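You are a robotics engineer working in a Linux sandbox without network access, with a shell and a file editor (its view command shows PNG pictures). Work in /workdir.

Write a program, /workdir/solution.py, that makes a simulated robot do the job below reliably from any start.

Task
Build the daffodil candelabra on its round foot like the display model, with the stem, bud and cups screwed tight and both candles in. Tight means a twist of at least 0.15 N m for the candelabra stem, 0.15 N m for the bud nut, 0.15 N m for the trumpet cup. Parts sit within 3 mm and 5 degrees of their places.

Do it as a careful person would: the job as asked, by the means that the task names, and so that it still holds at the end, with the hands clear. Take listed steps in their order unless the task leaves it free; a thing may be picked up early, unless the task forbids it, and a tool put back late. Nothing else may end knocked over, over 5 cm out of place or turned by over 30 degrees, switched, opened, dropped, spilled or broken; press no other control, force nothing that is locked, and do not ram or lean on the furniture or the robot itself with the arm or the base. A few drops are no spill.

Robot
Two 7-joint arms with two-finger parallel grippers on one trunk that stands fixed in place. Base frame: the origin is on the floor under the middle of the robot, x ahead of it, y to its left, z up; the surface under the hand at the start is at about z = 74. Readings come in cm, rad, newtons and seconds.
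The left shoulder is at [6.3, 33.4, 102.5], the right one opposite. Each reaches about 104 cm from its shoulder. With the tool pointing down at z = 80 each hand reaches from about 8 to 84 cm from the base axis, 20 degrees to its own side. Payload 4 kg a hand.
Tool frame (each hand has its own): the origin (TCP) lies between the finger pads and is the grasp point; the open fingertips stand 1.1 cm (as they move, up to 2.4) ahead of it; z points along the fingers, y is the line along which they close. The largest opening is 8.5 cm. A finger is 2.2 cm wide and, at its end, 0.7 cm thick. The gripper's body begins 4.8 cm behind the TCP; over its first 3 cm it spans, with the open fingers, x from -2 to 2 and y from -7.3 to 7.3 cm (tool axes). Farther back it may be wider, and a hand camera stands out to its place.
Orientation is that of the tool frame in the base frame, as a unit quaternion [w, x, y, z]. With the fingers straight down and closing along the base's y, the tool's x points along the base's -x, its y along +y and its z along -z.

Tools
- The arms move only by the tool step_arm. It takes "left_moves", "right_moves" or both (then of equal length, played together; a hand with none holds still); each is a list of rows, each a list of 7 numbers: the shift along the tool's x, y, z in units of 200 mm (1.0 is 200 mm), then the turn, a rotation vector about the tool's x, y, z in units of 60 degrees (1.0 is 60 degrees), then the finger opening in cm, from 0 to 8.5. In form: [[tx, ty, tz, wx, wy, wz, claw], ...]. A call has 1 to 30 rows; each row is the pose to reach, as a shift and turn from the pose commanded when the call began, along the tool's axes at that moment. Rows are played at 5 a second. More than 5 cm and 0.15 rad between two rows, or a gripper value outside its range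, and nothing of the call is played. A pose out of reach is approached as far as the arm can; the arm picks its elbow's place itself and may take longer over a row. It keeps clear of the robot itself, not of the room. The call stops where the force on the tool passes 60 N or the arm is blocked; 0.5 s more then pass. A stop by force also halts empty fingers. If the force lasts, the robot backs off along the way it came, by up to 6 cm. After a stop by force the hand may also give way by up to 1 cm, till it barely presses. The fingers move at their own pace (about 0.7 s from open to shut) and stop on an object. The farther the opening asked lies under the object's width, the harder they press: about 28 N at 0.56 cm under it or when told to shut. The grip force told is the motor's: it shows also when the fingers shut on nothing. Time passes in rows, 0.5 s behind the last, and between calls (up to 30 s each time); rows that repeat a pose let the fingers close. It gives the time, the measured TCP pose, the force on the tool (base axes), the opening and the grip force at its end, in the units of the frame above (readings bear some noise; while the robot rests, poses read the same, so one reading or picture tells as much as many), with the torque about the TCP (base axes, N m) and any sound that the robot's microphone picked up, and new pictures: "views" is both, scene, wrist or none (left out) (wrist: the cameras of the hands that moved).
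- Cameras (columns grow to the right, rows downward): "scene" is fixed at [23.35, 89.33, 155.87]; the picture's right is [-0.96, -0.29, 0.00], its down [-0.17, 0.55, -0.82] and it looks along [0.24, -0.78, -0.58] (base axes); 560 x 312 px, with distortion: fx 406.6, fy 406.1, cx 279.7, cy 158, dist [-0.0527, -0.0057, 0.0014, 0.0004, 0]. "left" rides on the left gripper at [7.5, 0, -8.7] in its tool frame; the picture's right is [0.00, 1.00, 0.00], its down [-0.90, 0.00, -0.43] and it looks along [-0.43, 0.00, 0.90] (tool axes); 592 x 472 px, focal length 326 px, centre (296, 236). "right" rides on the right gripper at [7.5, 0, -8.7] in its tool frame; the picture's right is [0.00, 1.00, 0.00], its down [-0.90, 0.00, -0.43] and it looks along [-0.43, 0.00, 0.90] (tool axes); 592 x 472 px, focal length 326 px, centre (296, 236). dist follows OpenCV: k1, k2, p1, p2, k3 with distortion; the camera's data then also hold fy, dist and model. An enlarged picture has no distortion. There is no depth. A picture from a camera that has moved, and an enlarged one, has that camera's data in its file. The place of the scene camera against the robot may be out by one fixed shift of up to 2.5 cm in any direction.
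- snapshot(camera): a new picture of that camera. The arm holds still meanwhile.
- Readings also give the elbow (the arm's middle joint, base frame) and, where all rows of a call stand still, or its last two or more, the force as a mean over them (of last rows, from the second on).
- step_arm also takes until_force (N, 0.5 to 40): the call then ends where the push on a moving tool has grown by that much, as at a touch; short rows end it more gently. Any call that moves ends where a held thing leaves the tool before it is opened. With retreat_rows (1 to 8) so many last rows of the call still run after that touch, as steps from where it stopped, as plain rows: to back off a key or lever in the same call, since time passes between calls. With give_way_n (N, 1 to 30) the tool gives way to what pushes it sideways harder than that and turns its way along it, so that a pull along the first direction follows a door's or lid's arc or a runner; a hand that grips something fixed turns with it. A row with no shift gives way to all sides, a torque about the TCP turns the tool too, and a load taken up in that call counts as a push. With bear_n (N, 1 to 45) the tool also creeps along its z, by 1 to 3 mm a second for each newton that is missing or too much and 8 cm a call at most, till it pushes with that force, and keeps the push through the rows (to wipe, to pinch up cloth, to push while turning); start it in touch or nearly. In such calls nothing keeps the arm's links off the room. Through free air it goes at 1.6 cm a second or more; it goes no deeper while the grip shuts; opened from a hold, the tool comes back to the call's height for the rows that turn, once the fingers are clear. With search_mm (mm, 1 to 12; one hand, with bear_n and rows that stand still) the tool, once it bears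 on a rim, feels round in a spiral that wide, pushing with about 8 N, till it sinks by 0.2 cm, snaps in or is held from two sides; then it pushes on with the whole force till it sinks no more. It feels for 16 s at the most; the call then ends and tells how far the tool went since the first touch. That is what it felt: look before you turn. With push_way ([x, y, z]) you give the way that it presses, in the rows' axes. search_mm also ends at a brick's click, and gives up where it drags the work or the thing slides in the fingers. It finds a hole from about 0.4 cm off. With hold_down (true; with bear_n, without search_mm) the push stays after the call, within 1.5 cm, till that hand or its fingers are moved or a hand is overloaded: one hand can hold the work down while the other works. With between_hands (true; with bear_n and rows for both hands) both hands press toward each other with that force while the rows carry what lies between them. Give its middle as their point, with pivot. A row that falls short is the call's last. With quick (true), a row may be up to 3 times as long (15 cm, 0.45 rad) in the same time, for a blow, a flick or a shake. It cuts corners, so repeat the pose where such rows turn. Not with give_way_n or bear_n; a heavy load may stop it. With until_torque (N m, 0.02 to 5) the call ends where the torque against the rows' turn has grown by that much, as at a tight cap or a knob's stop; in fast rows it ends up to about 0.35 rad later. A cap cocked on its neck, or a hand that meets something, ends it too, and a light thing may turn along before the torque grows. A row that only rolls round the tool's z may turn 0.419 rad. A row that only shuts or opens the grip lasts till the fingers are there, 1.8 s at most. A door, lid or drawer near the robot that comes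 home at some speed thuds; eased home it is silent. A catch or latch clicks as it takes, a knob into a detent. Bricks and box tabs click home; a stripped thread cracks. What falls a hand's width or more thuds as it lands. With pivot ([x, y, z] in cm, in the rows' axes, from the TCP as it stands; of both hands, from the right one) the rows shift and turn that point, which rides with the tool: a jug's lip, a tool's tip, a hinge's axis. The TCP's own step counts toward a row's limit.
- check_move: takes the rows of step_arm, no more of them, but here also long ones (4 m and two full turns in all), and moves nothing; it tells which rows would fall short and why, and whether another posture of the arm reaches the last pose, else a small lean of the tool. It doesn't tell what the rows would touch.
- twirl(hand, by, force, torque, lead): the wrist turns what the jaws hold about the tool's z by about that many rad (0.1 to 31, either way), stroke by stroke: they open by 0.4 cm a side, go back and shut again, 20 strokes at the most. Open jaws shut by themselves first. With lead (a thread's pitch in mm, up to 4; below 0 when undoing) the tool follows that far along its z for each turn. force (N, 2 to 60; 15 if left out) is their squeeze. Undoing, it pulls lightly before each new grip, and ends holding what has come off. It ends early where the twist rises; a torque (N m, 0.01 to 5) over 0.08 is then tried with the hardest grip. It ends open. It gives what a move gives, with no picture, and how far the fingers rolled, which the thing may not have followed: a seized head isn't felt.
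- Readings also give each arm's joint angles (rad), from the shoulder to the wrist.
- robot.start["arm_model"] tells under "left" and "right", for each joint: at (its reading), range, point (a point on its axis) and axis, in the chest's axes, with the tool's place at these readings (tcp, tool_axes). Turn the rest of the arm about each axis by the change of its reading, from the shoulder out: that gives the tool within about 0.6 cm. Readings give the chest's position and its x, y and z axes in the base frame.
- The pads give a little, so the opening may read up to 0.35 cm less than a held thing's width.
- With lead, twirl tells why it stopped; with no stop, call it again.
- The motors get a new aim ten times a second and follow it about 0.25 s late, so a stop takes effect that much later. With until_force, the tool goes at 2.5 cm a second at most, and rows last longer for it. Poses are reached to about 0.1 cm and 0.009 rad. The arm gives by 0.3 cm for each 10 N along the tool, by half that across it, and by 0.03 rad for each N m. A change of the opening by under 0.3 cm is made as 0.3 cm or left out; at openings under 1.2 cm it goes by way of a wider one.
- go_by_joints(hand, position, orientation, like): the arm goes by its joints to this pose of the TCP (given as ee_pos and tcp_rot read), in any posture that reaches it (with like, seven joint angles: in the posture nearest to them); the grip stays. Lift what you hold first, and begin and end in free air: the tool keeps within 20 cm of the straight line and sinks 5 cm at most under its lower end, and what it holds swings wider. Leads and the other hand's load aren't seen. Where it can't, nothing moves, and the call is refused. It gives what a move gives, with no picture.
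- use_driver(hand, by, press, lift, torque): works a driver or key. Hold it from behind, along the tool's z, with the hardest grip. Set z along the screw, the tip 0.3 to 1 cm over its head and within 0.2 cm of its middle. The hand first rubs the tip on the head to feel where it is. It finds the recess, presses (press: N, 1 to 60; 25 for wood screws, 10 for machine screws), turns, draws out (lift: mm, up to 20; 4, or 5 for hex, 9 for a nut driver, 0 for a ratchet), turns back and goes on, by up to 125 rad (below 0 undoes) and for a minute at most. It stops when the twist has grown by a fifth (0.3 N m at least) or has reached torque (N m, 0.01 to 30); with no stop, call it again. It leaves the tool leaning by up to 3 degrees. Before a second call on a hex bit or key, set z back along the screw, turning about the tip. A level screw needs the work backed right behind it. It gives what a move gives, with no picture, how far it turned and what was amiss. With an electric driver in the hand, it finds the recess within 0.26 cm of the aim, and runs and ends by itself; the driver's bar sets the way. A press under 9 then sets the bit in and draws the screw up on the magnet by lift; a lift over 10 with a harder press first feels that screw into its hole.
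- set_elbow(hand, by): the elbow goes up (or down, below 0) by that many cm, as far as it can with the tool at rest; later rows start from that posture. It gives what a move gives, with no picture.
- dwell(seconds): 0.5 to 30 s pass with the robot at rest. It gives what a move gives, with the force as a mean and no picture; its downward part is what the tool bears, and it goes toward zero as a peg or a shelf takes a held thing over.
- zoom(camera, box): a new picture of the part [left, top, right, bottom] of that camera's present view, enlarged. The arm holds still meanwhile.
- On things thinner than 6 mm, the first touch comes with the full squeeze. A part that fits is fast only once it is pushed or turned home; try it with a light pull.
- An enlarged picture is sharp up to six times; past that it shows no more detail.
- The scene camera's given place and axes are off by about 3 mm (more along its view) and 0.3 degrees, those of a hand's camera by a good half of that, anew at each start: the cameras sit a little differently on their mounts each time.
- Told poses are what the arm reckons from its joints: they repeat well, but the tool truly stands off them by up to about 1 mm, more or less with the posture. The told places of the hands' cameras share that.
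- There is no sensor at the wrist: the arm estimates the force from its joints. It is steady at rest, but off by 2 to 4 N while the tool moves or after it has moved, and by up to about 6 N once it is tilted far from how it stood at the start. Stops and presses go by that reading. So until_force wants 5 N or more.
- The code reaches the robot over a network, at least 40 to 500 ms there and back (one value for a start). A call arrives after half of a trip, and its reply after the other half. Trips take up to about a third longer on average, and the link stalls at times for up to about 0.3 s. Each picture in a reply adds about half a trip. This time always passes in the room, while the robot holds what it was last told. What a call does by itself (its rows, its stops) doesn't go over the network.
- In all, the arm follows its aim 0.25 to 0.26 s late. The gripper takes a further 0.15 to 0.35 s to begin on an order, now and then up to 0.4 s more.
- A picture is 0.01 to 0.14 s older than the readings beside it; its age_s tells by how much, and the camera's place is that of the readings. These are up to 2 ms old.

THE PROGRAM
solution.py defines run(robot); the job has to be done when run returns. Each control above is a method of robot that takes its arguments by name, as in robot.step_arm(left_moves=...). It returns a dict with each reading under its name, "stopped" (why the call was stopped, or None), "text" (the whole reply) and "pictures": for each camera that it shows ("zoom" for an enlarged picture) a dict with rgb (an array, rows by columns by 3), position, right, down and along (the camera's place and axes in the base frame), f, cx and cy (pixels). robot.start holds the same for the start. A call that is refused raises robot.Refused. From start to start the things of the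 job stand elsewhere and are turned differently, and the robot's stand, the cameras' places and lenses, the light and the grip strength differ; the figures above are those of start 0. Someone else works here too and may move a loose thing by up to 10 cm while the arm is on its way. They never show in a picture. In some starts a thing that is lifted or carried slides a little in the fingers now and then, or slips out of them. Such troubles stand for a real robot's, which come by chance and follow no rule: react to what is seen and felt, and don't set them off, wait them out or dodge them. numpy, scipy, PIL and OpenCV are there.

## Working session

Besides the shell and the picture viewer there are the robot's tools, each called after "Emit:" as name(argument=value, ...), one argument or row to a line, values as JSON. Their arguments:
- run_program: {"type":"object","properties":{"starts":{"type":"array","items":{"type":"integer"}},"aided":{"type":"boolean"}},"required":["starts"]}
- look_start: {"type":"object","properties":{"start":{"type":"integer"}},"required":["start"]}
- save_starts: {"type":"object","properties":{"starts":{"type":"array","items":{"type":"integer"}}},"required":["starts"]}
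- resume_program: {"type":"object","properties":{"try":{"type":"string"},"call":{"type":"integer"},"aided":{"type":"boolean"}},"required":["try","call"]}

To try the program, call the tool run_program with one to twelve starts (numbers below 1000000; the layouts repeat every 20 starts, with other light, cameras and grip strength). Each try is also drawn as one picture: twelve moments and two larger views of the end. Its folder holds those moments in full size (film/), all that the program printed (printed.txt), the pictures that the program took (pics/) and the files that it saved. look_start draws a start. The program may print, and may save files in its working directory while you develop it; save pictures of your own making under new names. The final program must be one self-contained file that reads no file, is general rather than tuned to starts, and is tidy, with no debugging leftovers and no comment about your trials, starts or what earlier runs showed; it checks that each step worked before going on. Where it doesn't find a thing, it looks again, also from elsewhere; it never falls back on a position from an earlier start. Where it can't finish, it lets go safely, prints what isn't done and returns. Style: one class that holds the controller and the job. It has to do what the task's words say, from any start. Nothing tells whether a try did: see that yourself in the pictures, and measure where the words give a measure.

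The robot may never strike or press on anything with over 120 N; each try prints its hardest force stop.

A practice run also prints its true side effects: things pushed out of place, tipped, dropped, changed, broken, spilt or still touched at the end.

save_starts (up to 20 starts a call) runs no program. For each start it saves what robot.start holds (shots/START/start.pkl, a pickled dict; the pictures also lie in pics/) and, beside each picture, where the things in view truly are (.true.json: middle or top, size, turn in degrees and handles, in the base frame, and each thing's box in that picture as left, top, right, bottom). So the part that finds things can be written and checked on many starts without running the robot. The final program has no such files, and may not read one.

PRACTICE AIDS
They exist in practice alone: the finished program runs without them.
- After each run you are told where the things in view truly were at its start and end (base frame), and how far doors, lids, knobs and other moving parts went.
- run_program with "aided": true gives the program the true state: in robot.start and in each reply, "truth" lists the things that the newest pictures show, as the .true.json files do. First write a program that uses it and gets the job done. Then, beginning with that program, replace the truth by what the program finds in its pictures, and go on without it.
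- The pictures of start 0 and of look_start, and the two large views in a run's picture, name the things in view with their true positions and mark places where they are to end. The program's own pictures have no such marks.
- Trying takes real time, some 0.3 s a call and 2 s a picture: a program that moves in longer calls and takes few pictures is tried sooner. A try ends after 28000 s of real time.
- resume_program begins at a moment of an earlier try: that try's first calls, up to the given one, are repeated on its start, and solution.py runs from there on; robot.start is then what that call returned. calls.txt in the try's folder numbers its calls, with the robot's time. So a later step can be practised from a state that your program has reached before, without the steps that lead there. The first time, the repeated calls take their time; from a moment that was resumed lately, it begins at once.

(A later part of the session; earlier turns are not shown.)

```bash
cd /workdir && ls && wc -l src/*.py && cat build.sh && ls runs | tail -20
```

```text
build.sh
build_aided.sh
dev
pics
runs
shots
solution.py
src
src_bak_014
start0
view
  197 src/10_geometry.py
  208 src/20_parts.py
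  234 src/30_vision.py
  519 src/50_control.py
  602 src/60_job.py
 1760 total
cd /workdir; cat src/*.py > dev/final.py; if [ "$1" = final ]; then cp dev/final.py solution.py; else cat dev/final.py dev/logger.py $1 > solution.py; fi
011_start9
012_start1
012_start11
012_start7
013_start1
014_start0
014_start1
014_start10
014_start11
014_start14
014_start17
014_start2
014_start3
014_start4
014_start5
014_start6
014_start9
015_start10
016_start9
017_start9
```

```bash
cd /workdir && cat src/60_job.py
```

```text
    def take_stock(self):
        """Find the furniture of the job and all its parts, large things first."""
        names = ["riser", "board 1", "board 2", "candle block", "foot", "arm", "stem", "collar",
                 "petals 1", "petals 2", "candle 1", "candle 2", "cup 1", "cup 2", "bud"]
        views = []
        for stations in (SURVEY, SECOND_SURVEY):
            if any(name not in self.poses for name in names):
                views += self.survey(stations)
            for name in names:
                frame = None if name in self.poses else self.spot(views, name, *WORK_AREA)
                if frame is not None:
                    self.poses.update(dict.fromkeys((name, "model") if name == "riser" else (name,), frame))
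        for name in ("foot", *STEPS):
            if name not in self.poses:
                self.poses[name] = pose((45, 0, TABLE))
                self.mislaid.add(name)
        for slab, kind, yaw in product(("board 1", "board 2"), BOARDS, (0, np.pi)):
            if slab in self.poses and kind not in self.poses:
                frame = self.poses[slab] @ upright((0, 0, 0), yaw)
                parts = np.array([self.poses[name][:2, 3] for name in BOARDS[kind]])
                posts = place(frame, [(*post, 0) for post in BOARDS[kind].values()])[:, :2]
                if all(np.linalg.norm(parts - post, axis=1).min() < 2.5 for post in posts):
                    self.poses[kind] = frame
                    del self.poses[slab]
        self.table_area = cv2.convexHull(self.obstacles(["model"])[:-1, :2].astype(np.float32))

    def stud_point(self, views, name):
        """A part's seat, from the edges of its base near there."""
        step = STEPS[name]
        cover = [(shape_named(other).mesh, self.poses[other]) for other in {*self.built, name} - {step.base}
                 if not self.holder_of(other)]
        frame, _ = fit(views, shape_named(step.base).mesh, self.poses[step.base], [0.15] * 3 + [0.004] * 3,
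                       step.at + step.tip / 2 * UP, cover, near=3.5)
        return place(frame, step.at)

    def measure_load(self, hand, *also):
        """See how the part really sits in the fingers. Gives the view, which takes in the given points too."""
        load = self.load[hand]
        shape = shape_named(load.name)
        view = self.picture(hand, np.vstack([place(self.poses[load.name], shape.cloud[::5]),
                                             *[ball(point, 1.6) for point in also]]))
        bare, tool = copy(view), self.tool(hand)
        bare.cover = view.cover[:-1]
        slides = ([(0, 0, 0)], product((-0.5, 0, 0.5), (0, 0.7), (-0.3, -0.15, 0, 0.15, 0.3)),
                  product((-0.4, 0.4), (0, 0.7), (-0.6, -0.45, 0.45, 0.6)))
        pinch, fits = place(load.frame, load.point), []
        for trials in slides:
            guesses = [tool @ pose(pinch + (x, 0, z), turn([0, angle, 0])) @ shifted(load.frame, -pinch)
                       for x, z, angle in trials]
            fits += [fit([bare], shape.mesh, guess, [0.25, 0.04, 0.25, 0.02, 0.1, 0.05], load.point, reach=0.4,
                         axes=tool[:3, :3]) for guess in guesses]
            frame, support = max(fits, key=lambda result: result[1])
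            if support > GOOD_FIT + 0.08:
                break
        if support > GOOD_FIT - 0.1:
            load.frame = inverse(tool) @ frame
            self.poses[load.name] = frame
        return view

    # ------------------------------------------------------------ planning

    def seat(self, name):
        """Where a part is to end. Leaves and petals line up with the arm, as on the model."""
        step = STEPS[name]
        yaw = bearing(self.poses["collar" if name == "arm" else step.base][:3, 0])
        return upright(place(self.poses[step.base], step.at),
                       {"collar": self.direction, "arm": yaw + ARM_LEAD}.get(name, yaw))

    def seats(self, name):
        """A part's seat, turned in all the ways that are as good."""
        period = np.pi / 9 if GRIPS[kind_of(name)][0].yaws is None else shape_named(name).period
        return [self.seat(name) @ upright((0, 0, 0), yaw) for yaw in np.arange(0, 2 * np.pi - 0.01, period)]

    def free_spots(self, name):
        """A few clear spots on the table, near a part, easy to reach and out of the candelabra's way."""
        points, middle = self.obstacles([name])[::2, :2], self.middle(name)
        size = np.linalg.norm(shape_named(name).cloud[:, :2], axis=1).max()
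        rated = []
        for spot in grid_of((30, -44, TABLE), (62, 44, TABLE), 2.0):
            room = np.linalg.norm(points - spot[:2], axis=1).min() - size
            if name != "foot":
                room = min(room, np.linalg.norm(spot - self.poses["foot"][:3, 3]) - ARM_SPAN - 2 * size)
            if room > 1.5 and cv2.pointPolygonTest(self.table_area, tuple(map(float, spot[:2])), True) > size + 1:
                rated.append((np.linalg.norm(spot - middle) / 8 + abs(spot[0] - 46) / 10 - min(room, 7), spot))
        spots = []
        for _, spot in sorted(rated, key=lambda item: item[0]):
            if all(np.linalg.norm(spot - other) > 7 for other in spots):
                spots.append(spot)
        return spots[:5]

    def resting_places(self, name, tilt):
        """Poses on the table for a part at a tilt; if it lies, then with its top toward the robot."""
        frame, cloud = self.poses[name], shape_named(name).cloud
        axes = turn(unit(swing(frame[:3, 2], UP)) * (tilt_of(frame) - tilt)) @ frame[:3, :3]
        yaws = np.radians([140, 180, 220]) - bearing(axes[:, 2]) if tilt else np.radians(np.arange(0, 360, 30))
        return [pose(spot - np.min(cloud @ axes[2]) * UP, turn(yaw * UP) @ axes)
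                for spot, yaw in product(self.free_spots(name), yaws)]

    def grips(self, name):
        """Ways to grip a part from above: cost, the tool's pose in the part's frame, and the grip."""
        frame, options = self.poses[name], []
        leans = np.radians([0, 12, 24, 35, 45, 55, 65, 78, 90, 105, 120, 135, 150, 165])
        for grip in GRIPS[kind_of(name)][:None if tilt_of(frame) > 0.6 else 1]:
            yaws = np.radians(grip.yaws) if grip.yaws else bearing(frame[2, :2]) + np.arange(32) * np.pi / 16
            for yaw, skew, lean in product(yaws, np.radians(grip.skews), np.r_[leans, -leans[1:]]):
                axes = turn([0, grip.slope, 0]) @ turn((yaw + skew) * UP) @ FINGERS_DOWN @ turn([0, lean, 0])
                rise = frame[2, :3] @ axes
                if rise[2] > -0.45 or abs(rise[1]) > 0.45:
                    continue
                cost = grip.cost + 5 * skew ** 2 + 3 * abs(lean) + 3 * (1 + rise[2]) + 3 * abs(rise[1])
                for extra, bite, aside in ((0, grip.bite, 0), (0.4, 0.6, 0.3), (0.8, 0.45, 0.45), (CHANCY, 0.1, 0.45)):
                    offset = (aside * np.sign(rise[0]) * (abs(rise[0]) > 0.1), 0, bite - fingertip(grip.width))
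                    options.append((cost + extra, pose(grip.point + axes @ offset, axes), grip))
        return sorted(options, key=lambda option: option[0])

    def plan_pick(self, name, seats):
        """How a hand can take a part so that it can bring it to one of the seats; None if neither can."""
        frame, points = self.poses[name], self.obstacles([name])
        own, best = place(frame, shape_named(name).cloud), (np.inf, None)
        for cost, in_part, grip in self.grips(name):
            if cost >= best[0]:
                break
            tool = frame @ in_part
            if cost + min(self.effort(hand, tool) for hand in HANDS) >= best[0]:
                continue
            for play in (1.8, 1.0):
                boxes = hand_boxes(grip.width + play)
                gap = min(clearance(tool @ pose((0, 0, -back)), boxes, points) + 0.1 * back for back in (0, 2, 4.5))
                if gap > 0.5:
                    break
            gap = min(gap, *[clearance(shifted(tool, lift * UP), hand_boxes(grip.width), points) for lift in (0, 3.5)])
            if gap < -0.15 or clearance(tool, boxes[BEHIND_FINGERS], own) < 0.3:
                continue
            cost += 2 * max(0, 0.8 - gap) + (CHANCY - 20 * gap) * (gap < 0.12)
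            for hand in HANDS:
                total = cost + self.effort(hand, tool)
                if total < best[0] and self.reaches(hand, tool, tool @ pose((0, 0, -4.5)), shifted(tool, 3.5 * UP)):
                    total += self.plan_put(hand, inverse(in_part), grip.width, seats, points, best[0] - total)[0]
                    if total < best[0]:
                        best = (total, SimpleNamespace(hand=hand, tool=tool, grip=grip, opening=grip.width + play,
                                                       seats=seats, for_seat=False, sure=total < CHANCY))
        return best[1]

    def plan_put(self, hand, in_hand, width, seats, points, limit=np.inf):
        """The cost and the seat, of those given, that best suits a part which sits so in a hand."""
        boxes, best = hand_boxes(width + 1.2), (limit, None)
        tools = [seat @ inverse(in_hand) for seat in seats]
        costs = [max(self.effort(hand, tool), self.effort(hand, shifted(tool, 5.5 * UP))) for tool in tools]
        for k in np.argsort(costs):
            if costs[k] >= best[0]:
                break
            gap = min(clearance(tools[k] @ pose((0, 0, -back)), boxes, points) for back in (0, 4.5))
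            cost = costs[k] + 0.7 * max(0, 2.0 - gap)
            if gap > 0.15 and cost < best[0] and self.reaches(hand, tools[k], shifted(tools[k], 5.5 * UP)):
                best = (cost, seats[k])
        return best if best[1] is not None else (np.inf, None)

    def imagine(self, poses):
        """A copy to plan with, in which things have other poses."""
        trial = copy(self)
        trial.poses, trial.built = {**self.poses, **poses}, list(self.built)
        return trial

    def ways_to_fetch(self, name, turn_round):
        """Plans to take a part: for its seat, to stand it on the table, to lay it better; None where one fails.

        The bud and the cups go onto their short threads only from an upright stand."""
        if STEPS[name].base in self.built and (tilt_of(self.poses[name]) < UPRIGHT or name not in STOOD_UP):
            plan = self.plan_pick(name, self.seats(name))
            if plan:
                plan.for_seat = True
            yield plan
        if kind_of(name) in ("bud", "cup", "collar", "petals"):
            yield self.plan_pick(name, self.resting_places(name, 0))
        if turn_round:
            lying = [rest for rest, _ in shape_named(name).rests if 60 < rest < 100]
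            places = (frame for rest in lying for frame in self.resting_places(name, np.radians(rest))
                      if self.imagine({name: frame}).can_fetch(name, turn_round=False))
            yield self.plan_pick(name, list(islice(places, 4)))

    def can_fetch(self, name, turn_round=True):
        return any(plan and plan.sure for plan in self.ways_to_fetch(name, turn_round))

    def plan_fetch(self, name):
        """The first way to take a part that is sure to work, else the first that may, else None."""
        chancy = None
        for plan in filter(None, self.ways_to_fetch(name, turn_round=True)):
            if plan.sure:
                return plan
            chancy = chancy or plan
        return chancy

    def holds(self, hand):
        """Poses in which a hand can press both fingertips on the foot's slope, cheapest first."""
        boxes, points, options = hand_boxes(HOLD_OPENING), self.obstacles(["foot"]), []
        for angle, lean in product(np.radians(np.arange(-10, 161, 10)) * SIDE[hand], np.radians([38, 44, 50, 56, 62])):
            outward = level(angle)
            axes = tool_pose((0, 0, 0), angle, lean * level(angle + np.pi / 2))[:3, :3]
            touch = self.poses["foot"][:3, 3] + 3.5 * outward + 0.9 * UP
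            tool = pose(touch - axes @ (-1.1, 0, fingertip(HOLD_OPENING)), axes)
            ready = shifted(tool, 4 * outward + 4 * UP)
            cost = max(self.effort(hand, tool), self.effort(hand, ready)) + max(0, abs(angle) - 1.9)
            gap = clearance(tool, boxes[BEHIND_FINGERS], points) if cost < np.inf else 0
            for way in (shifted(tool, 0.8 * UP), shifted(tool, 2 * outward + 2.5 * UP), ready):
                if gap > 0.5:
                    gap = min(gap, clearance(way, boxes, points))
            if gap > 0.5:
                options.append((cost + 1.5 * max(0, 2 - gap), tool, ready))
        return sorted(options, key=lambda option: option[0])

    def plan_screwing(self, name):
        """The cost and the plan for one hand to turn a part while the other holds the foot down."""
        grip, best = GRIPS[kind_of(name)][0], (np.inf, None)
        point = place(self.poses[name], grip.point) + (fingertip(grip.width) - grip.bite) * UP
        boxes, points = hand_boxes(grip.width + 1.6), self.obstacles([name])
        rolls = np.radians(np.arange(-140, 141, 10))
        for hand in HANDS:
            facing = bearing(point - self.chains[hand].points[1]) + np.pi
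            tools = [tool_pose(point, facing - roll) for roll in rolls]
            free = [clearance(tool, boxes, points) > 0.3 for tool in tools]
            if not self.reaches(hand, tool_pose(point + 4.5 * UP, facing)):
                continue
            for cost, hold, ready in self.holds(OTHER[hand]):
                if cost + 0.8 >= best[0]:
                    break
                if not self.reaches(OTHER[hand], hold, ready):
                    continue
                holder = place(hold, hand_points(HOLD_OPENING))
                holder = holder[holder[:, 2] > point[2] - 5]
                holder, run = np.vstack([holder, holder + UP]), 0
                for last, tool in enumerate(tools):
                    run = run + 1 if free[last] and clearance(tool, boxes, holder) > 1.4 else 0
                    if run > 4:
                        first = last + 1 - min(run, 16)
                        sweep = rolls[last] - rolls[first]
                        total = cost + 2 / sweep + max(self.effort(hand, tools[k]) for k in (first, last))
                        if total < best[0]:
                            best = (total, SimpleNamespace(hand=hand, start=tools[first], sweep=sweep,
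                                                           hold=hold, ready=ready))
        return best

    def rehearse(self, foot, direction):
        """The job step by step in the mind: gives each part with how things stand just before it goes on."""
        trial = self.imagine({"foot": foot})
        trial.direction = direction
        for name in STEPS:
            yield name, trial
            trial = trial.imagine({name: trial.seat(name)})
            trial.built.append(name)

    def plan_direction(self, foot):
        """The direction of the arm that leaves most room to screw and shuts in no part, or None."""
        rated = []
        for direction in np.radians(np.arange(0, 180, 15)):
< truncated lines 256-299 >
...                          frame=shifted(in_hand, place(in_hand, grip.point) * (0, -1, 0)))
        self.tight.discard(name)
        self.line(hand, shifted(self.tool(hand), 3.5 * UP), 0.8)

    def choose_seat(self, hand, seats):
        load = self.load[hand]
        seat = self.plan_put(hand, load.frame, load.width, seats, self.obstacles())[1]
        if seat is None:
            load.plan.for_seat = False
            load.plan.seats = self.resting_places(load.name, 0) + self.resting_places(load.name, np.pi / 2)
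            raise RuntimeError("the hand can't bring it to its place")
        return seat

    def release(self, hand, frame):
        load, self.load[hand] = self.load[hand], None
        self.poses[load.name] = frame
        self.set_claw(hand, load.width + 1.2)
        self.back_off(hand)

    def set_down(self, hand):
        """Put the load on the table in one of the poses planned for it."""
        load = self.load[hand]
        seat = self.choose_seat(hand, load.plan.seats)
        self.travel(hand, shifted(seat, 2.0 * UP) @ inverse(load.frame))
        self.measure_load(hand)
        self.settle(hand, shifted(seat, 0.9 * UP) @ inverse(load.frame))
        self.feel_way(hand, shifted(seat, -0.2 * UP) @ inverse(load.frame), 0.12, 6)
        self.release(hand, seat)

    def insert(self, hand):
        """Bring the load over its stud or cup, feel it in and let go."""
        load = self.load[hand]
        name, step = load.name, STEPS[load.name]
        views = self.find("foot", lambda: (hand, self.seat(name)[:3, 3] + step.tip / 2 * UP, 7, yaw_and_lean(
            self.choose_seat(hand, self.seats(name)) @ inverse(load.frame))[0]))
        seat = self.choose_seat(hand, self.seats(name))

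        def over_seat(height):
            return shifted(seat, height * UP) @ inverse(load.frame)

        def entered():
            return self.poses[name][2, 3] - seat[2, 3] < max(step.tip - 0.3, step.drop + 0.3)

        self.travel(hand, over_seat(step.tip + 3.2))
        views.append(self.measure_load(hand, seat[:3, 3] + step.tip * UP))
        if self.best_fit(views[-1:], "foot", [self.poses["foot"]], 0.2)[1] < GOOD_FIT - 0.2:
            self.shunned.append(self.tool(hand))
            raise RuntimeError("the candelabra is no longer where it was")
        seat = pose(self.stud_point(views, name), seat[:3, :3])
        self.line(hand, over_seat(step.tip + 0.4), 0.8)
        self.measure_load(hand)
        self.settle(hand, over_seat(step.tip + 0.35))
        self.feel_way(hand, over_seat(step.drop - 0.12), 0.12, 6)
        if not entered():
            self.step(hand, [[0] * 7] * 3, bear_n=8, search_mm=4, push_way=(-self.tool(hand)[2, :3]).tolist())
        if not entered():
            raise RuntimeError("it didn't go on")
        self.turned[name] = 0.0
        self.release(hand, shifted(seat, step.drop * UP))

    def near_seat(self, name):
        step = STEPS[name]
        off = self.poses[name][:3, 3] - place(self.poses[step.base], step.at)
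        return (step.base in self.built and name not in self.mislaid and not self.holder_of(name)
                and np.linalg.norm(off[:2]) < 0.6 and abs(off[2]) < step.tip + 0.5 and tilt_of(self.poses[name]) < 0.14)

    def bring(self, name):
        """Get a part that was just measured onto its seat, or at least into a pose from which that can be done."""
        if not self.holder_of(name):
            plan = self.plan_fetch(name)
            if plan is None:
                raise RuntimeError("there is no way to grip it")
            self.pick(name, plan)
        hand = self.holder_of(name)
        if self.load[hand].plan.for_seat:
            self.insert(hand)
        else:
            self.set_down(hand)

    def locate(self, name):
        if not self.holder_of(name):
            self.find(name, lambda: self.stance_to_fetch(name))

    def height_on_seat(self, name):
        """How high over its seat a part is seen to sit; None unless it sits straight and in line."""
        if not self.near_seat(name):
            return None
        shape, step = shape_named(name), STEPS[name]
        views = self.find("foot", lambda: (self.active, place(self.seat(name), shape.middle), 7, None))
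        phases = (0, 1 / 3, 2 / 3) if step.turns and shape.period else (0,)
        self.poses[name], support = self.best_fit(
            views, name, [self.poses[name] @ upright((0, 0, 0), phase * shape.period) for phase in phases])
        frame = self.poses[name]
        off = frame[:3, 3] - self.stud_point(views, name)
        lined_up = kind_of(name) in ("arm", "petals")
        skew = wrap(bearing(frame[:3, 0]) - bearing(self.seat(name)[:3, 0]), shape.period) if lined_up else 0
        if support < GOOD_FIT - 0.05 or np.linalg.norm(off[:2]) > 0.25 or max(tilt_of(frame), abs(skew)) > 0.07:
            self.shunned.append(self.tool(self.active))
            return None
        self.poses[name] = upright(self.seat(name)[:3, 3] + (off[2] > 0.2) * off[2] * UP, bearing(frame[:3, 0]))
        return off[2]

    # ------------------------------------------------------------ screwing

    def hold_foot(self, hand, plan):
        self.travel(hand, plan.ready, HOLD_OPENING)
        self.line(hand, shifted(plan.hold, 0.7 * UP), 1.5)
        self.step(hand, [[0] * 6 + [HOLD_OPENING]] * 8, bear_n=25, hold_down=True,
                  push_way=(-self.tool(hand)[2, :3]).tolist())
        if distance(self.tool(hand), plan.hold) > 1.0 or self.state[hand + "_force"][2] < 12:
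            self.shunned.append(plan.hold)
            raise RuntimeError("the other hand didn't get hold of the foot")

    def take_up_stance(self, name):
        """Centre one hand's open fingers on a threaded part and hold the foot down with the other. Gives the plan."""
        plan = self.plan_screwing(name)[1]
        if plan is None:
            raise RuntimeError("there is no room to turn it and hold the foot")
        self.use(plan.hand)
        self.travel(plan.hand, shifted(plan.start, 4.5 * UP), GRIPS[kind_of(name)][0].width + 1.6)
        self.feel_way(plan.hand, plan.start, 1.0, 10)
        if distance(self.tool(plan.hand), plan.start) > 0.6:
            raise RuntimeError("the fingers didn't get round it")
        self.hold_foot(OTHER[plan.hand], plan)
        plan.start = self.centre_on(name, plan)
        self.settle(plan.hand, plan.start)
        return plan

    def leave_stance(self, plan):
        holder = OTHER[plan.hand]
        self.step(holder, rows_to(self.tool(holder), [shifted(self.tool(holder), 2.0 * UP)], HOLD_OPENING))
        self.line(holder, plan.ready, 1.5)
        self.park(holder)
        self.back_off(plan.hand)

    def centre_on(self, name, plan):
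        """Look at the part between the open fingers from both ends of the stroke. Gives the pose to turn it from."""
        hand, grip, views = plan.hand, GRIPS[kind_of(name)][0], []
        for angle in (plan.sweep, -plan.sweep):
            self.roll(hand, angle)
            views.append(self.picture(hand, ball(place(self.poses[name], grip.point), 3.2)))
        frame, support = fit(views, shape_named(name).mesh, self.poses[name], [0.2, 0.2, 0.15, 0.01, 0.01, 0.1],
                             grip.point, reach=0.4)
        shift = place(frame, grip.point) - place(self.poses[name], grip.point)
        return shifted(plan.start, shift * (support > GOOD_FIT - 0.1))

    def stroke(self, hand, width, angle, lead=0.0, push=0.0):
        """Grip, turn, let go and turn back. Gives the angle turned and the twist that was held at its end.

        With a push, the turn is slow and goes only that much further once it meets resistance."""
        start = self.tool(hand)
        self.set_claw(hand, 0)
        if abs(self.opening(hand) - width) > 0.45:
            raise RuntimeError("it is not between the fingers")
        if not push:
            self.roll(hand, angle, sink=lead * angle)
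        elif self.roll(hand, angle, 0.06, lead * angle, until_torque=0.2):
            self.roll(hand, push, 0.06)
        angle, twist = bearing((inverse(start) @ self.tool(hand))[:3, 0]), self.state[hand + "_torque"][2]
        self.set_claw(hand, width + 0.9)
        twist -= self.state[hand + "_torque"][2]
        self.roll(hand, -angle)
        return angle, twist

    def screw(self, name):
        """Run a part down its thread and tighten it. True if it was felt to be tight.

        It is tight after two firm twists, or where weak fingers keep slipping on it at a twist that will do.
        The stem need only be snug, since the bud's twist goes through the stem's thread too."""
        plan, step, width = self.take_up_stance(name), STEPS[name], GRIPS[kind_of(name)][0].width
        hand, thread = plan.hand, 2 * np.pi * step.turns
        lead, first = step.drop / thread, self.turned.get(name, thread)
        turned, twists, tight = first, [], False
        while not tight and turned < max(thread, first) + 5 * np.pi and len(twists) < 24:
            if turned < thread - 1.6:
                turned += self.stroke(hand, width, min(plan.sweep, thread - 1.0 - turned), lead)[0]
            else:
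                angle, twist = self.stroke(hand, width, min(plan.sweep, 1.7), lead * (turned < thread),
                                           min(0.07 + 0.015 * len(twists), 0.17))
                turned += angle
                twists.append(twist)
                snug = turned > max(thread, first) + 2 and max(twists[-3:]) >= TIGHT
                slipping = len(twists) >= 8 and np.median(twists[-5:]) > TIGHT + 0.01
                tight = sum(sorted(twists)[-2:]) >= 2 * FIRM or slipping or snug and name == "stem"
            self.turned[name] = turned
            centred = shifted(plan.start, -lead * (min(turned, thread) - min(first, thread)) * UP)
            if not tight and distance(self.tool(hand), centred) > 0.12:
                self.line(hand, centred)
        self.poses[name] = pose(self.seat(name)[:3, 3], self.poses[name][:3, :3])
        self.leave_stance(plan)
        return tight

    # ------------------------------------------------------------ the job

    def stand_up(self, name):
        """Stand a lying part up while the candelabra isn't yet in the way. True once it stands."""
        def stands():
            return tilt_of(self.poses[name]) < UPRIGHT and not self.holder_of(name) and name not in self.mislaid

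        if not stands():
            self.locate(name)
        if not stands():
            self.bring(name)
        return stands()

    def make_room(self, name):
        """Choose the way the arm will point, or move the foot if it stands too cramped. True once it is chosen."""
        if not self.holder_of(name):
            self.find(name, lambda: self.close_look(name, HANDS[int(self.middle(name)[1] < 0)]))
            self.direction = self.plan_direction(self.poses[name])
            if self.direction is not None:
                return True
            spots = islice((spot for spot in self.free_spots(name) if self.plan_direction(pose(spot)) is not None), 1)
            plan = self.plan_pick(name, [upright(spot, yaw) for spot, yaw in product(spots, np.arange(12) * np.pi / 6)])
            if plan is None:
                raise LookupError("there is no room to build")
            self.pick(name, plan)
        self.set_down(self.holder_of(name))
        return False

    def install(self, name):
        """Do what a part needs next. True once it is seen on its seat, and felt tight if it is screwed."""
        screwed, height = STEPS[name].turns > 0, self.height_on_seat(name)
        if height is not None and height < 0.2 and (name in self.tight or not screwed):
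            self.built.append(name)
            return True
        if height is not None and screwed:
            if self.screw(name):
                self.tight.add(name)
        else:
            self.locate(name)
            if not (screwed and self.near_seat(name)):
                self.bring(name)
        return False

    def put_on(self, *names):
        """Install parts in turn; those that are on already are checked and tightened anew."""
        for name in names:
            self.built = [part for part in self.built if part != name]
            self.tight.discard(name)
            self.persist(self.install, name)

    def skew(self):
        """How far the arm is turned against the leaves, in the way that undoes the stem."""
        return wrap(bearing(self.poses["arm"][:3, 0]) - bearing(self.poses["collar"][:3, 0]), np.pi)

    def persist(self, work, name):
        """Work at a thing till that is done. After a mishap, draw back and go on from what is then seen."""
        trouble = "it doesn't sit right"
        for _ in range(ATTEMPTS):
            try:
                if work(name):
                    return
            except RuntimeError as mishap:
                trouble = str(mishap)
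                print(f"{name}: {trouble}")
                self.draw_back()
        raise LookupError(f"{name}: {trouble}")

    def draw_back(self):
        """Get both hands out of touch; a load stays held."""
        for hand in HANDS:
            with suppress(RuntimeError):
                if self.load[hand]:
                    self.line(hand, shifted(self.tool(hand), 3.5 * UP), 0.8)
                elif self.tool(hand)[2, 3] < TABLE + 29:
                    self.set_claw(hand, max(self.claw[hand], self.opening(hand) + 1.2))
                    self.back_off(hand)

    def let_go(self):
        """Set down what is still held and take the hands away."""
        for hand in HANDS:
            if self.load[hand]:
                load = self.load[hand]
                load.plan.seats = self.resting_places(load.name, 0) + self.resting_places(load.name, np.pi / 2)
                with suppress(RuntimeError):
                    self.set_down(hand)
            with suppress(RuntimeError):
                if self.load[hand]:
                    self.feel_way(hand, shifted(self.tool(hand), (TABLE - self.tool(hand)[2, 3]) * UP), 0.5, 8)
                    self.release(hand, self.poses[self.load[hand].name])
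                self.park(hand)

    def build(self):
        try:
            self.take_stock()
            for name in STOOD_UP:
                self.persist(self.stand_up, name)
            self.persist(self.make_room, "foot")
            self.put_on("collar", "stem", "arm", "bud")
            clamped = self.skew()
            self.put_on("petals 1", "cup 1", "petals 2", "cup 2")
            if self.skew() > clamped + SLACK:
                self.put_on("bud")
            self.put_on("candle 1", "candle 2", "candle 1")
        except (RuntimeError, LookupError) as trouble:
            print(f"Stopped: {trouble}")
        self.let_go()
        missing = [name for name in STEPS if name not in self.built]
        print("Not done: " + ", ".join(missing) if missing else "The candelabra is built.")


def run(robot):
    CandelabraBuilder(robot).build()
```

```bash
cd /workdir && bash build.sh && python -c "import ast;ast.parse(open('solution.py').read())" && wc -l solution.py && cat dev/logger.py
```

```text
1892 solution.py


# ================================================================ development logging (not part of the final program)
import pickle, time, traceback, functools, base64, zlib
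np.set_printoptions(precision=2, suppress=True, linewidth=200)
_L = SimpleNamespace(n=0, pics=0, truth=None, depth=0, tag="", f=None, t=0.0, save=True, resume=None, hook=None)
_NAMES = {'foot': 'candelabra foot', 'collar': 'leaf collar', 'stem': 'candelabra stem', 'arm': 'candelabra arm', 'bud': 'bud nut',
          'petals': 'petal ring', 'cup': 'trumpet cup', 'candle': 'lilac candle'}
_HC = {'foot': 2.35, 'collar': 2.1, 'stem': 5.4, 'arm': 0.85, 'bud': 2.1, 'petals': .4, 'cup': 1.9, 'candle': 5}
_B = CandelabraBuilder
def log(*a):
    if _L.f is None: _L.f = open("log.txt", "w")
    print(f"{_L.t:6.1f} #{_L.n} " + " " * _L.depth + " ".join(str(x) for x in a), file=_L.f, flush=True)
def P(F):
    if F is None: return "None"
    return f"{F[:3,3]} y{np.degrees(bearing(F[:3,0])):.0f} t{np.degrees(tilt_of(F)):.1f}"
def T(F):
    y, l = yaw_and_lean(F); return f"{F[:3,3]} y{np.degrees(y):.0f} l{np.degrees(np.linalg.norm(l)):.0f}"
def err(name, F):
    k = kind_of(name)
    if not _L.truth or F is None or k not in _NAMES: return ""
    c = place(F, (0, 0, _HC[k])); ts = [t for t in _L.truth if t['name'] == _NAMES[k]]
    if not ts: return "(not in truth)"
    t = min(ts, key=lambda t: np.linalg.norm(c - t['centre']))
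    return f"ERR{c - t['centre']} true {t['centre']} y{t['yaw']} t{t['tilt']}"
def wrap_method(name, before=None, after=None, indent=True):
    old = getattr(_B, name)
    @functools.wraps(old)
    def new(s, *a, **k):
        if before:
            m = before(s, *a, **k)
            if m is not None: log(name, m)
        _L.depth += indent; c = time.process_time()
        try: r = old(s, *a, **k)
        except BaseException as e:
            _L.depth -= indent; log(name, "RAISED", repr(e)[:200]); raise
        _L.depth -= indent
        if after:
            m = after(s, r, *a, **k)
            if m is not None: log(name, "->", m, f"cpu{time.process_time() - c:.1f}")
        return r
    setattr(_B, name, new)
_call = _B.call
def call(s, control, **k):
    _L.n += 1
    if _L.hook: _L.hook(s, control, k)
    r = _call(s, control, **k)
    _L.t = r.get("t", _L.t)
    if r.get("truth") is not None and r.get("pictures"): _L.truth = r["truth"]
    if control == "check_move" and "fall short" in r["text"]: log("check_move", r["text"][:400])
    if control == "step_arm":
        o = {a: b for a, b in k.items() if "moves" not in a}; h = "left" if "left_moves" in k else "right"
        heard = [l for l in r["text"].split("\n") if "sound" in l.lower() or "heard" in l.lower()]
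        if o or r["stopped"] or heard:
            log("step", h, o, T(s.tool(h)), "F", r[h + "_force"], "tz", r[h + "_torque"][2], "w", r[h + "_gripper_width"], r["stopped"] or "", heard or "",
                [l for l in r["text"].split("\n") if "search" in l or "felt" in l or "sank" in l] if "search_mm" in k else "")
    if control == "go_by_joints": log("go_by_joints", k["hand"], r["stopped"])
    return r
_B.call = call
_picture = _B.picture
def picture(s, hand, points=None):
    v = _picture(s, hand, points); _L.pics += 1
    if _L.save:
        d = dict(rgb=cv2.imencode(".png", v.rgb)[1], f=v.f, centre=v.centre + .5, tool=s.tool(hand), frame=v.frame, opening=s.opening(hand), hand=hand,
                 truth=_L.truth, aim=None, t=_L.t, poses={a: b.copy() for a, b in s.poses.items()}, built=list(s.built), tint=v.tint,
                 load=s.load[hand] and (s.load[hand].name, s.load[hand].frame.copy()))
        pickle.dump(d, open(f"v{_L.pics:03d}_{_L.tag}.pkl", "wb"))
    return v
_B.picture = picture
def tag(t):
    def f(s, *a, **k):
        n = next((x for x in a if isinstance(x, str) and x not in HANDS), None) or next((l.name for l in s.load.values() if l), "")
        _L.tag = t + "_" + n.replace(" ", ""); return n + f" v{_L.pics + 1}"
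    return f
def checkpoint(s, name):
    d = {k: v for k, v in vars(s).items() if k not in ("robot", "state", "take_stock", "persist")}
    d["lens"] = {h: dict(rgb=np.zeros((472, 592, 0)), **{k: s.robot.start["pictures"][h][k] for k in ("f", "cx", "cy")}) for h in HANDS}
    pickle.dump(d, open(f"ck{_L.n:04d}.pkl", "wb"))
    return tag("seat")(s, name) + f" (checkpoint {_L.n})"
def name_of(s, hand): return s.load[hand].name if s.load[hand] else ""
wrap_method("take_stock", tag("survey"), lambda s, r: f"mislaid {s.mislaid} " + str([k for k in s.poses if "board" in k]))
wrap_method("calibrate", None, lambda s, r, h: f"{h} {s.mount[h][:3,3] - CAMERA[:3,3] if h in s.mount else None}")
wrap_method("spot", None, lambda s, r, v, n, *a: f"{n} {P(r)}")
wrap_method("best_fit", None, lambda s, r, v, n, g, *a: None if "survey" in _L.tag else f"{n} sup {r[1]:.2f} of {len(g)}")
wrap_method("match", None, lambda s, r, v, n: f"{n} {P(r)} {err(n, r)}")
wrap_method("find", tag("find"))
wrap_method("persist", lambda s, w, n: "=========== " + w.__name__ + " " + n)
wrap_method("height_on_seat", checkpoint, lambda s, r, n: f"{r} {P(s.poses[n])} {err(n, s.poses[n])}")
wrap_method("stud_point", None, lambda s, r, v, n: f"{r} vs seat {r - s.seat(n)[:3,3]}")
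wrap_method("measure_load", tag("load"), lambda s, r, h, *a: f"{P(s.poses[name_of(s, h)])} inhand {place(s.load[h].frame, s.load[h].point)} {err(name_of(s, h), s.poses[name_of(s, h)])}")
wrap_method("plan_fetch", None, lambda s, r, n, **k: None if k else r and f"{n} {r.hand} {T(r.tool)} for_seat {r.for_seat} sure {r.sure} w{r.grip.width}" or n + " None")
wrap_method("plan_direction", None, lambda s, r, f: f"{None if r is None else np.degrees(r)}")
wrap_method("pick", tag("pick"), lambda s, r, n, p: f"w {s.opening(p.hand)} grip {s.state[p.hand + '_grasp_force']}")
wrap_method("set_down", tag("down"))
wrap_method("insert", tag("insert"))
wrap_method("release", lambda s, h, F: f"{P(s.poses[name_of(s, h)])} off {s.poses[name_of(s, h)][:3,3] - F[:3,3]}")
wrap_method("screw", tag("screw"), lambda s, r, n: f"{r} turned {np.degrees(s.turned.get(n, 0)):.0f}")
wrap_method("hold_foot", lambda s, h, p: f"{h} {T(p.hold)} | {p.hand} {T(p.start)} sweep {np.degrees(p.sweep):.0f}", lambda s, r, h, p: f"{s.tool(h)[:3,3] - p.hold[:3,3]}")
wrap_method("centre_on", None, lambda s, r, n, p: f"{r[:3,3] - p.start[:3,3]} {err(n, shifted(s.poses[n], r[:3,3] - p.start[:3,3]))}")
wrap_method("stroke", None, lambda s, r, *a: f"{np.degrees(r[0]):.0f} twist {r[1]:.2f} gentle {len(a) > 4}")
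wrap_method("follow_leaves", None, lambda s, r, v: "collar " + P(s.poses["collar"])[-10:] + " arm " + P(s.poses["arm"])[-10:] + " true arm" + err("arm", s.poses["arm"])[-12:] + " collar" + err("collar", s.poses["collar"])[-12:])
wrap_method("travel", lambda s, h, g, *a: f"{h} {T(g)} from q{np.array(s.state[h + '_joint angles'])}", indent=False)
wrap_method("skew", None, lambda s, r: f"{np.degrees(r):.1f}")
wrap_method("unwind", lambda s, h: f"{h} {T(s.tool(h))} q{np.array(s.state[h + '_joint angles'])}", lambda s, r, h: f"q{np.array(s.state[h + '_joint angles'])}")
wrap_method("draw_back", lambda s: "")
wrap_method("let_go", tag("end"))
_fit = fit
def fit(views, mesh, frame, *a, **k):
    r = _fit(views, mesh, frame, *a, **k)
    if k.get("near") or k.get("axes") is not None or "screw" in _L.tag: log("fit", f"sup {r[1]:.2f} moved {r[0][:3,3] - frame[:3,3]}")
    return r
def run(robot):
    try:
        if _L.resume:
            d = pickle.loads(zlib.decompress(base64.b64decode(_L.resume[1]))); _L.n = _L.resume[0]
            b = _B.__new__(_B); lens = d.pop("lens"); vars(b).update(d)
            class R:
                start = {**robot.start, "pictures": lens}
                def __getattr__(s, k): return getattr(robot, k)
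            b.robot = R(); b.state = robot.start; b.call("dwell", seconds=0.5); b.take_stock = lambda: None
            inst = b.persist; done = set(b.built); put = b.put_on
            b.persist = lambda w, n: inst(w, n) if w.__name__ == "install" else None
            def put_on(*ns):
                for n in ns:
                    if n in done: done.discard(n)
                    else: put(n)
            b.put_on = put_on
        else: b = _B(robot)
        b.build()
        log("END cpu", time.process_time())
    except Exception:
        log(traceback.format_exc()); print("CRASH", traceback.format_exc()[-400:])
```

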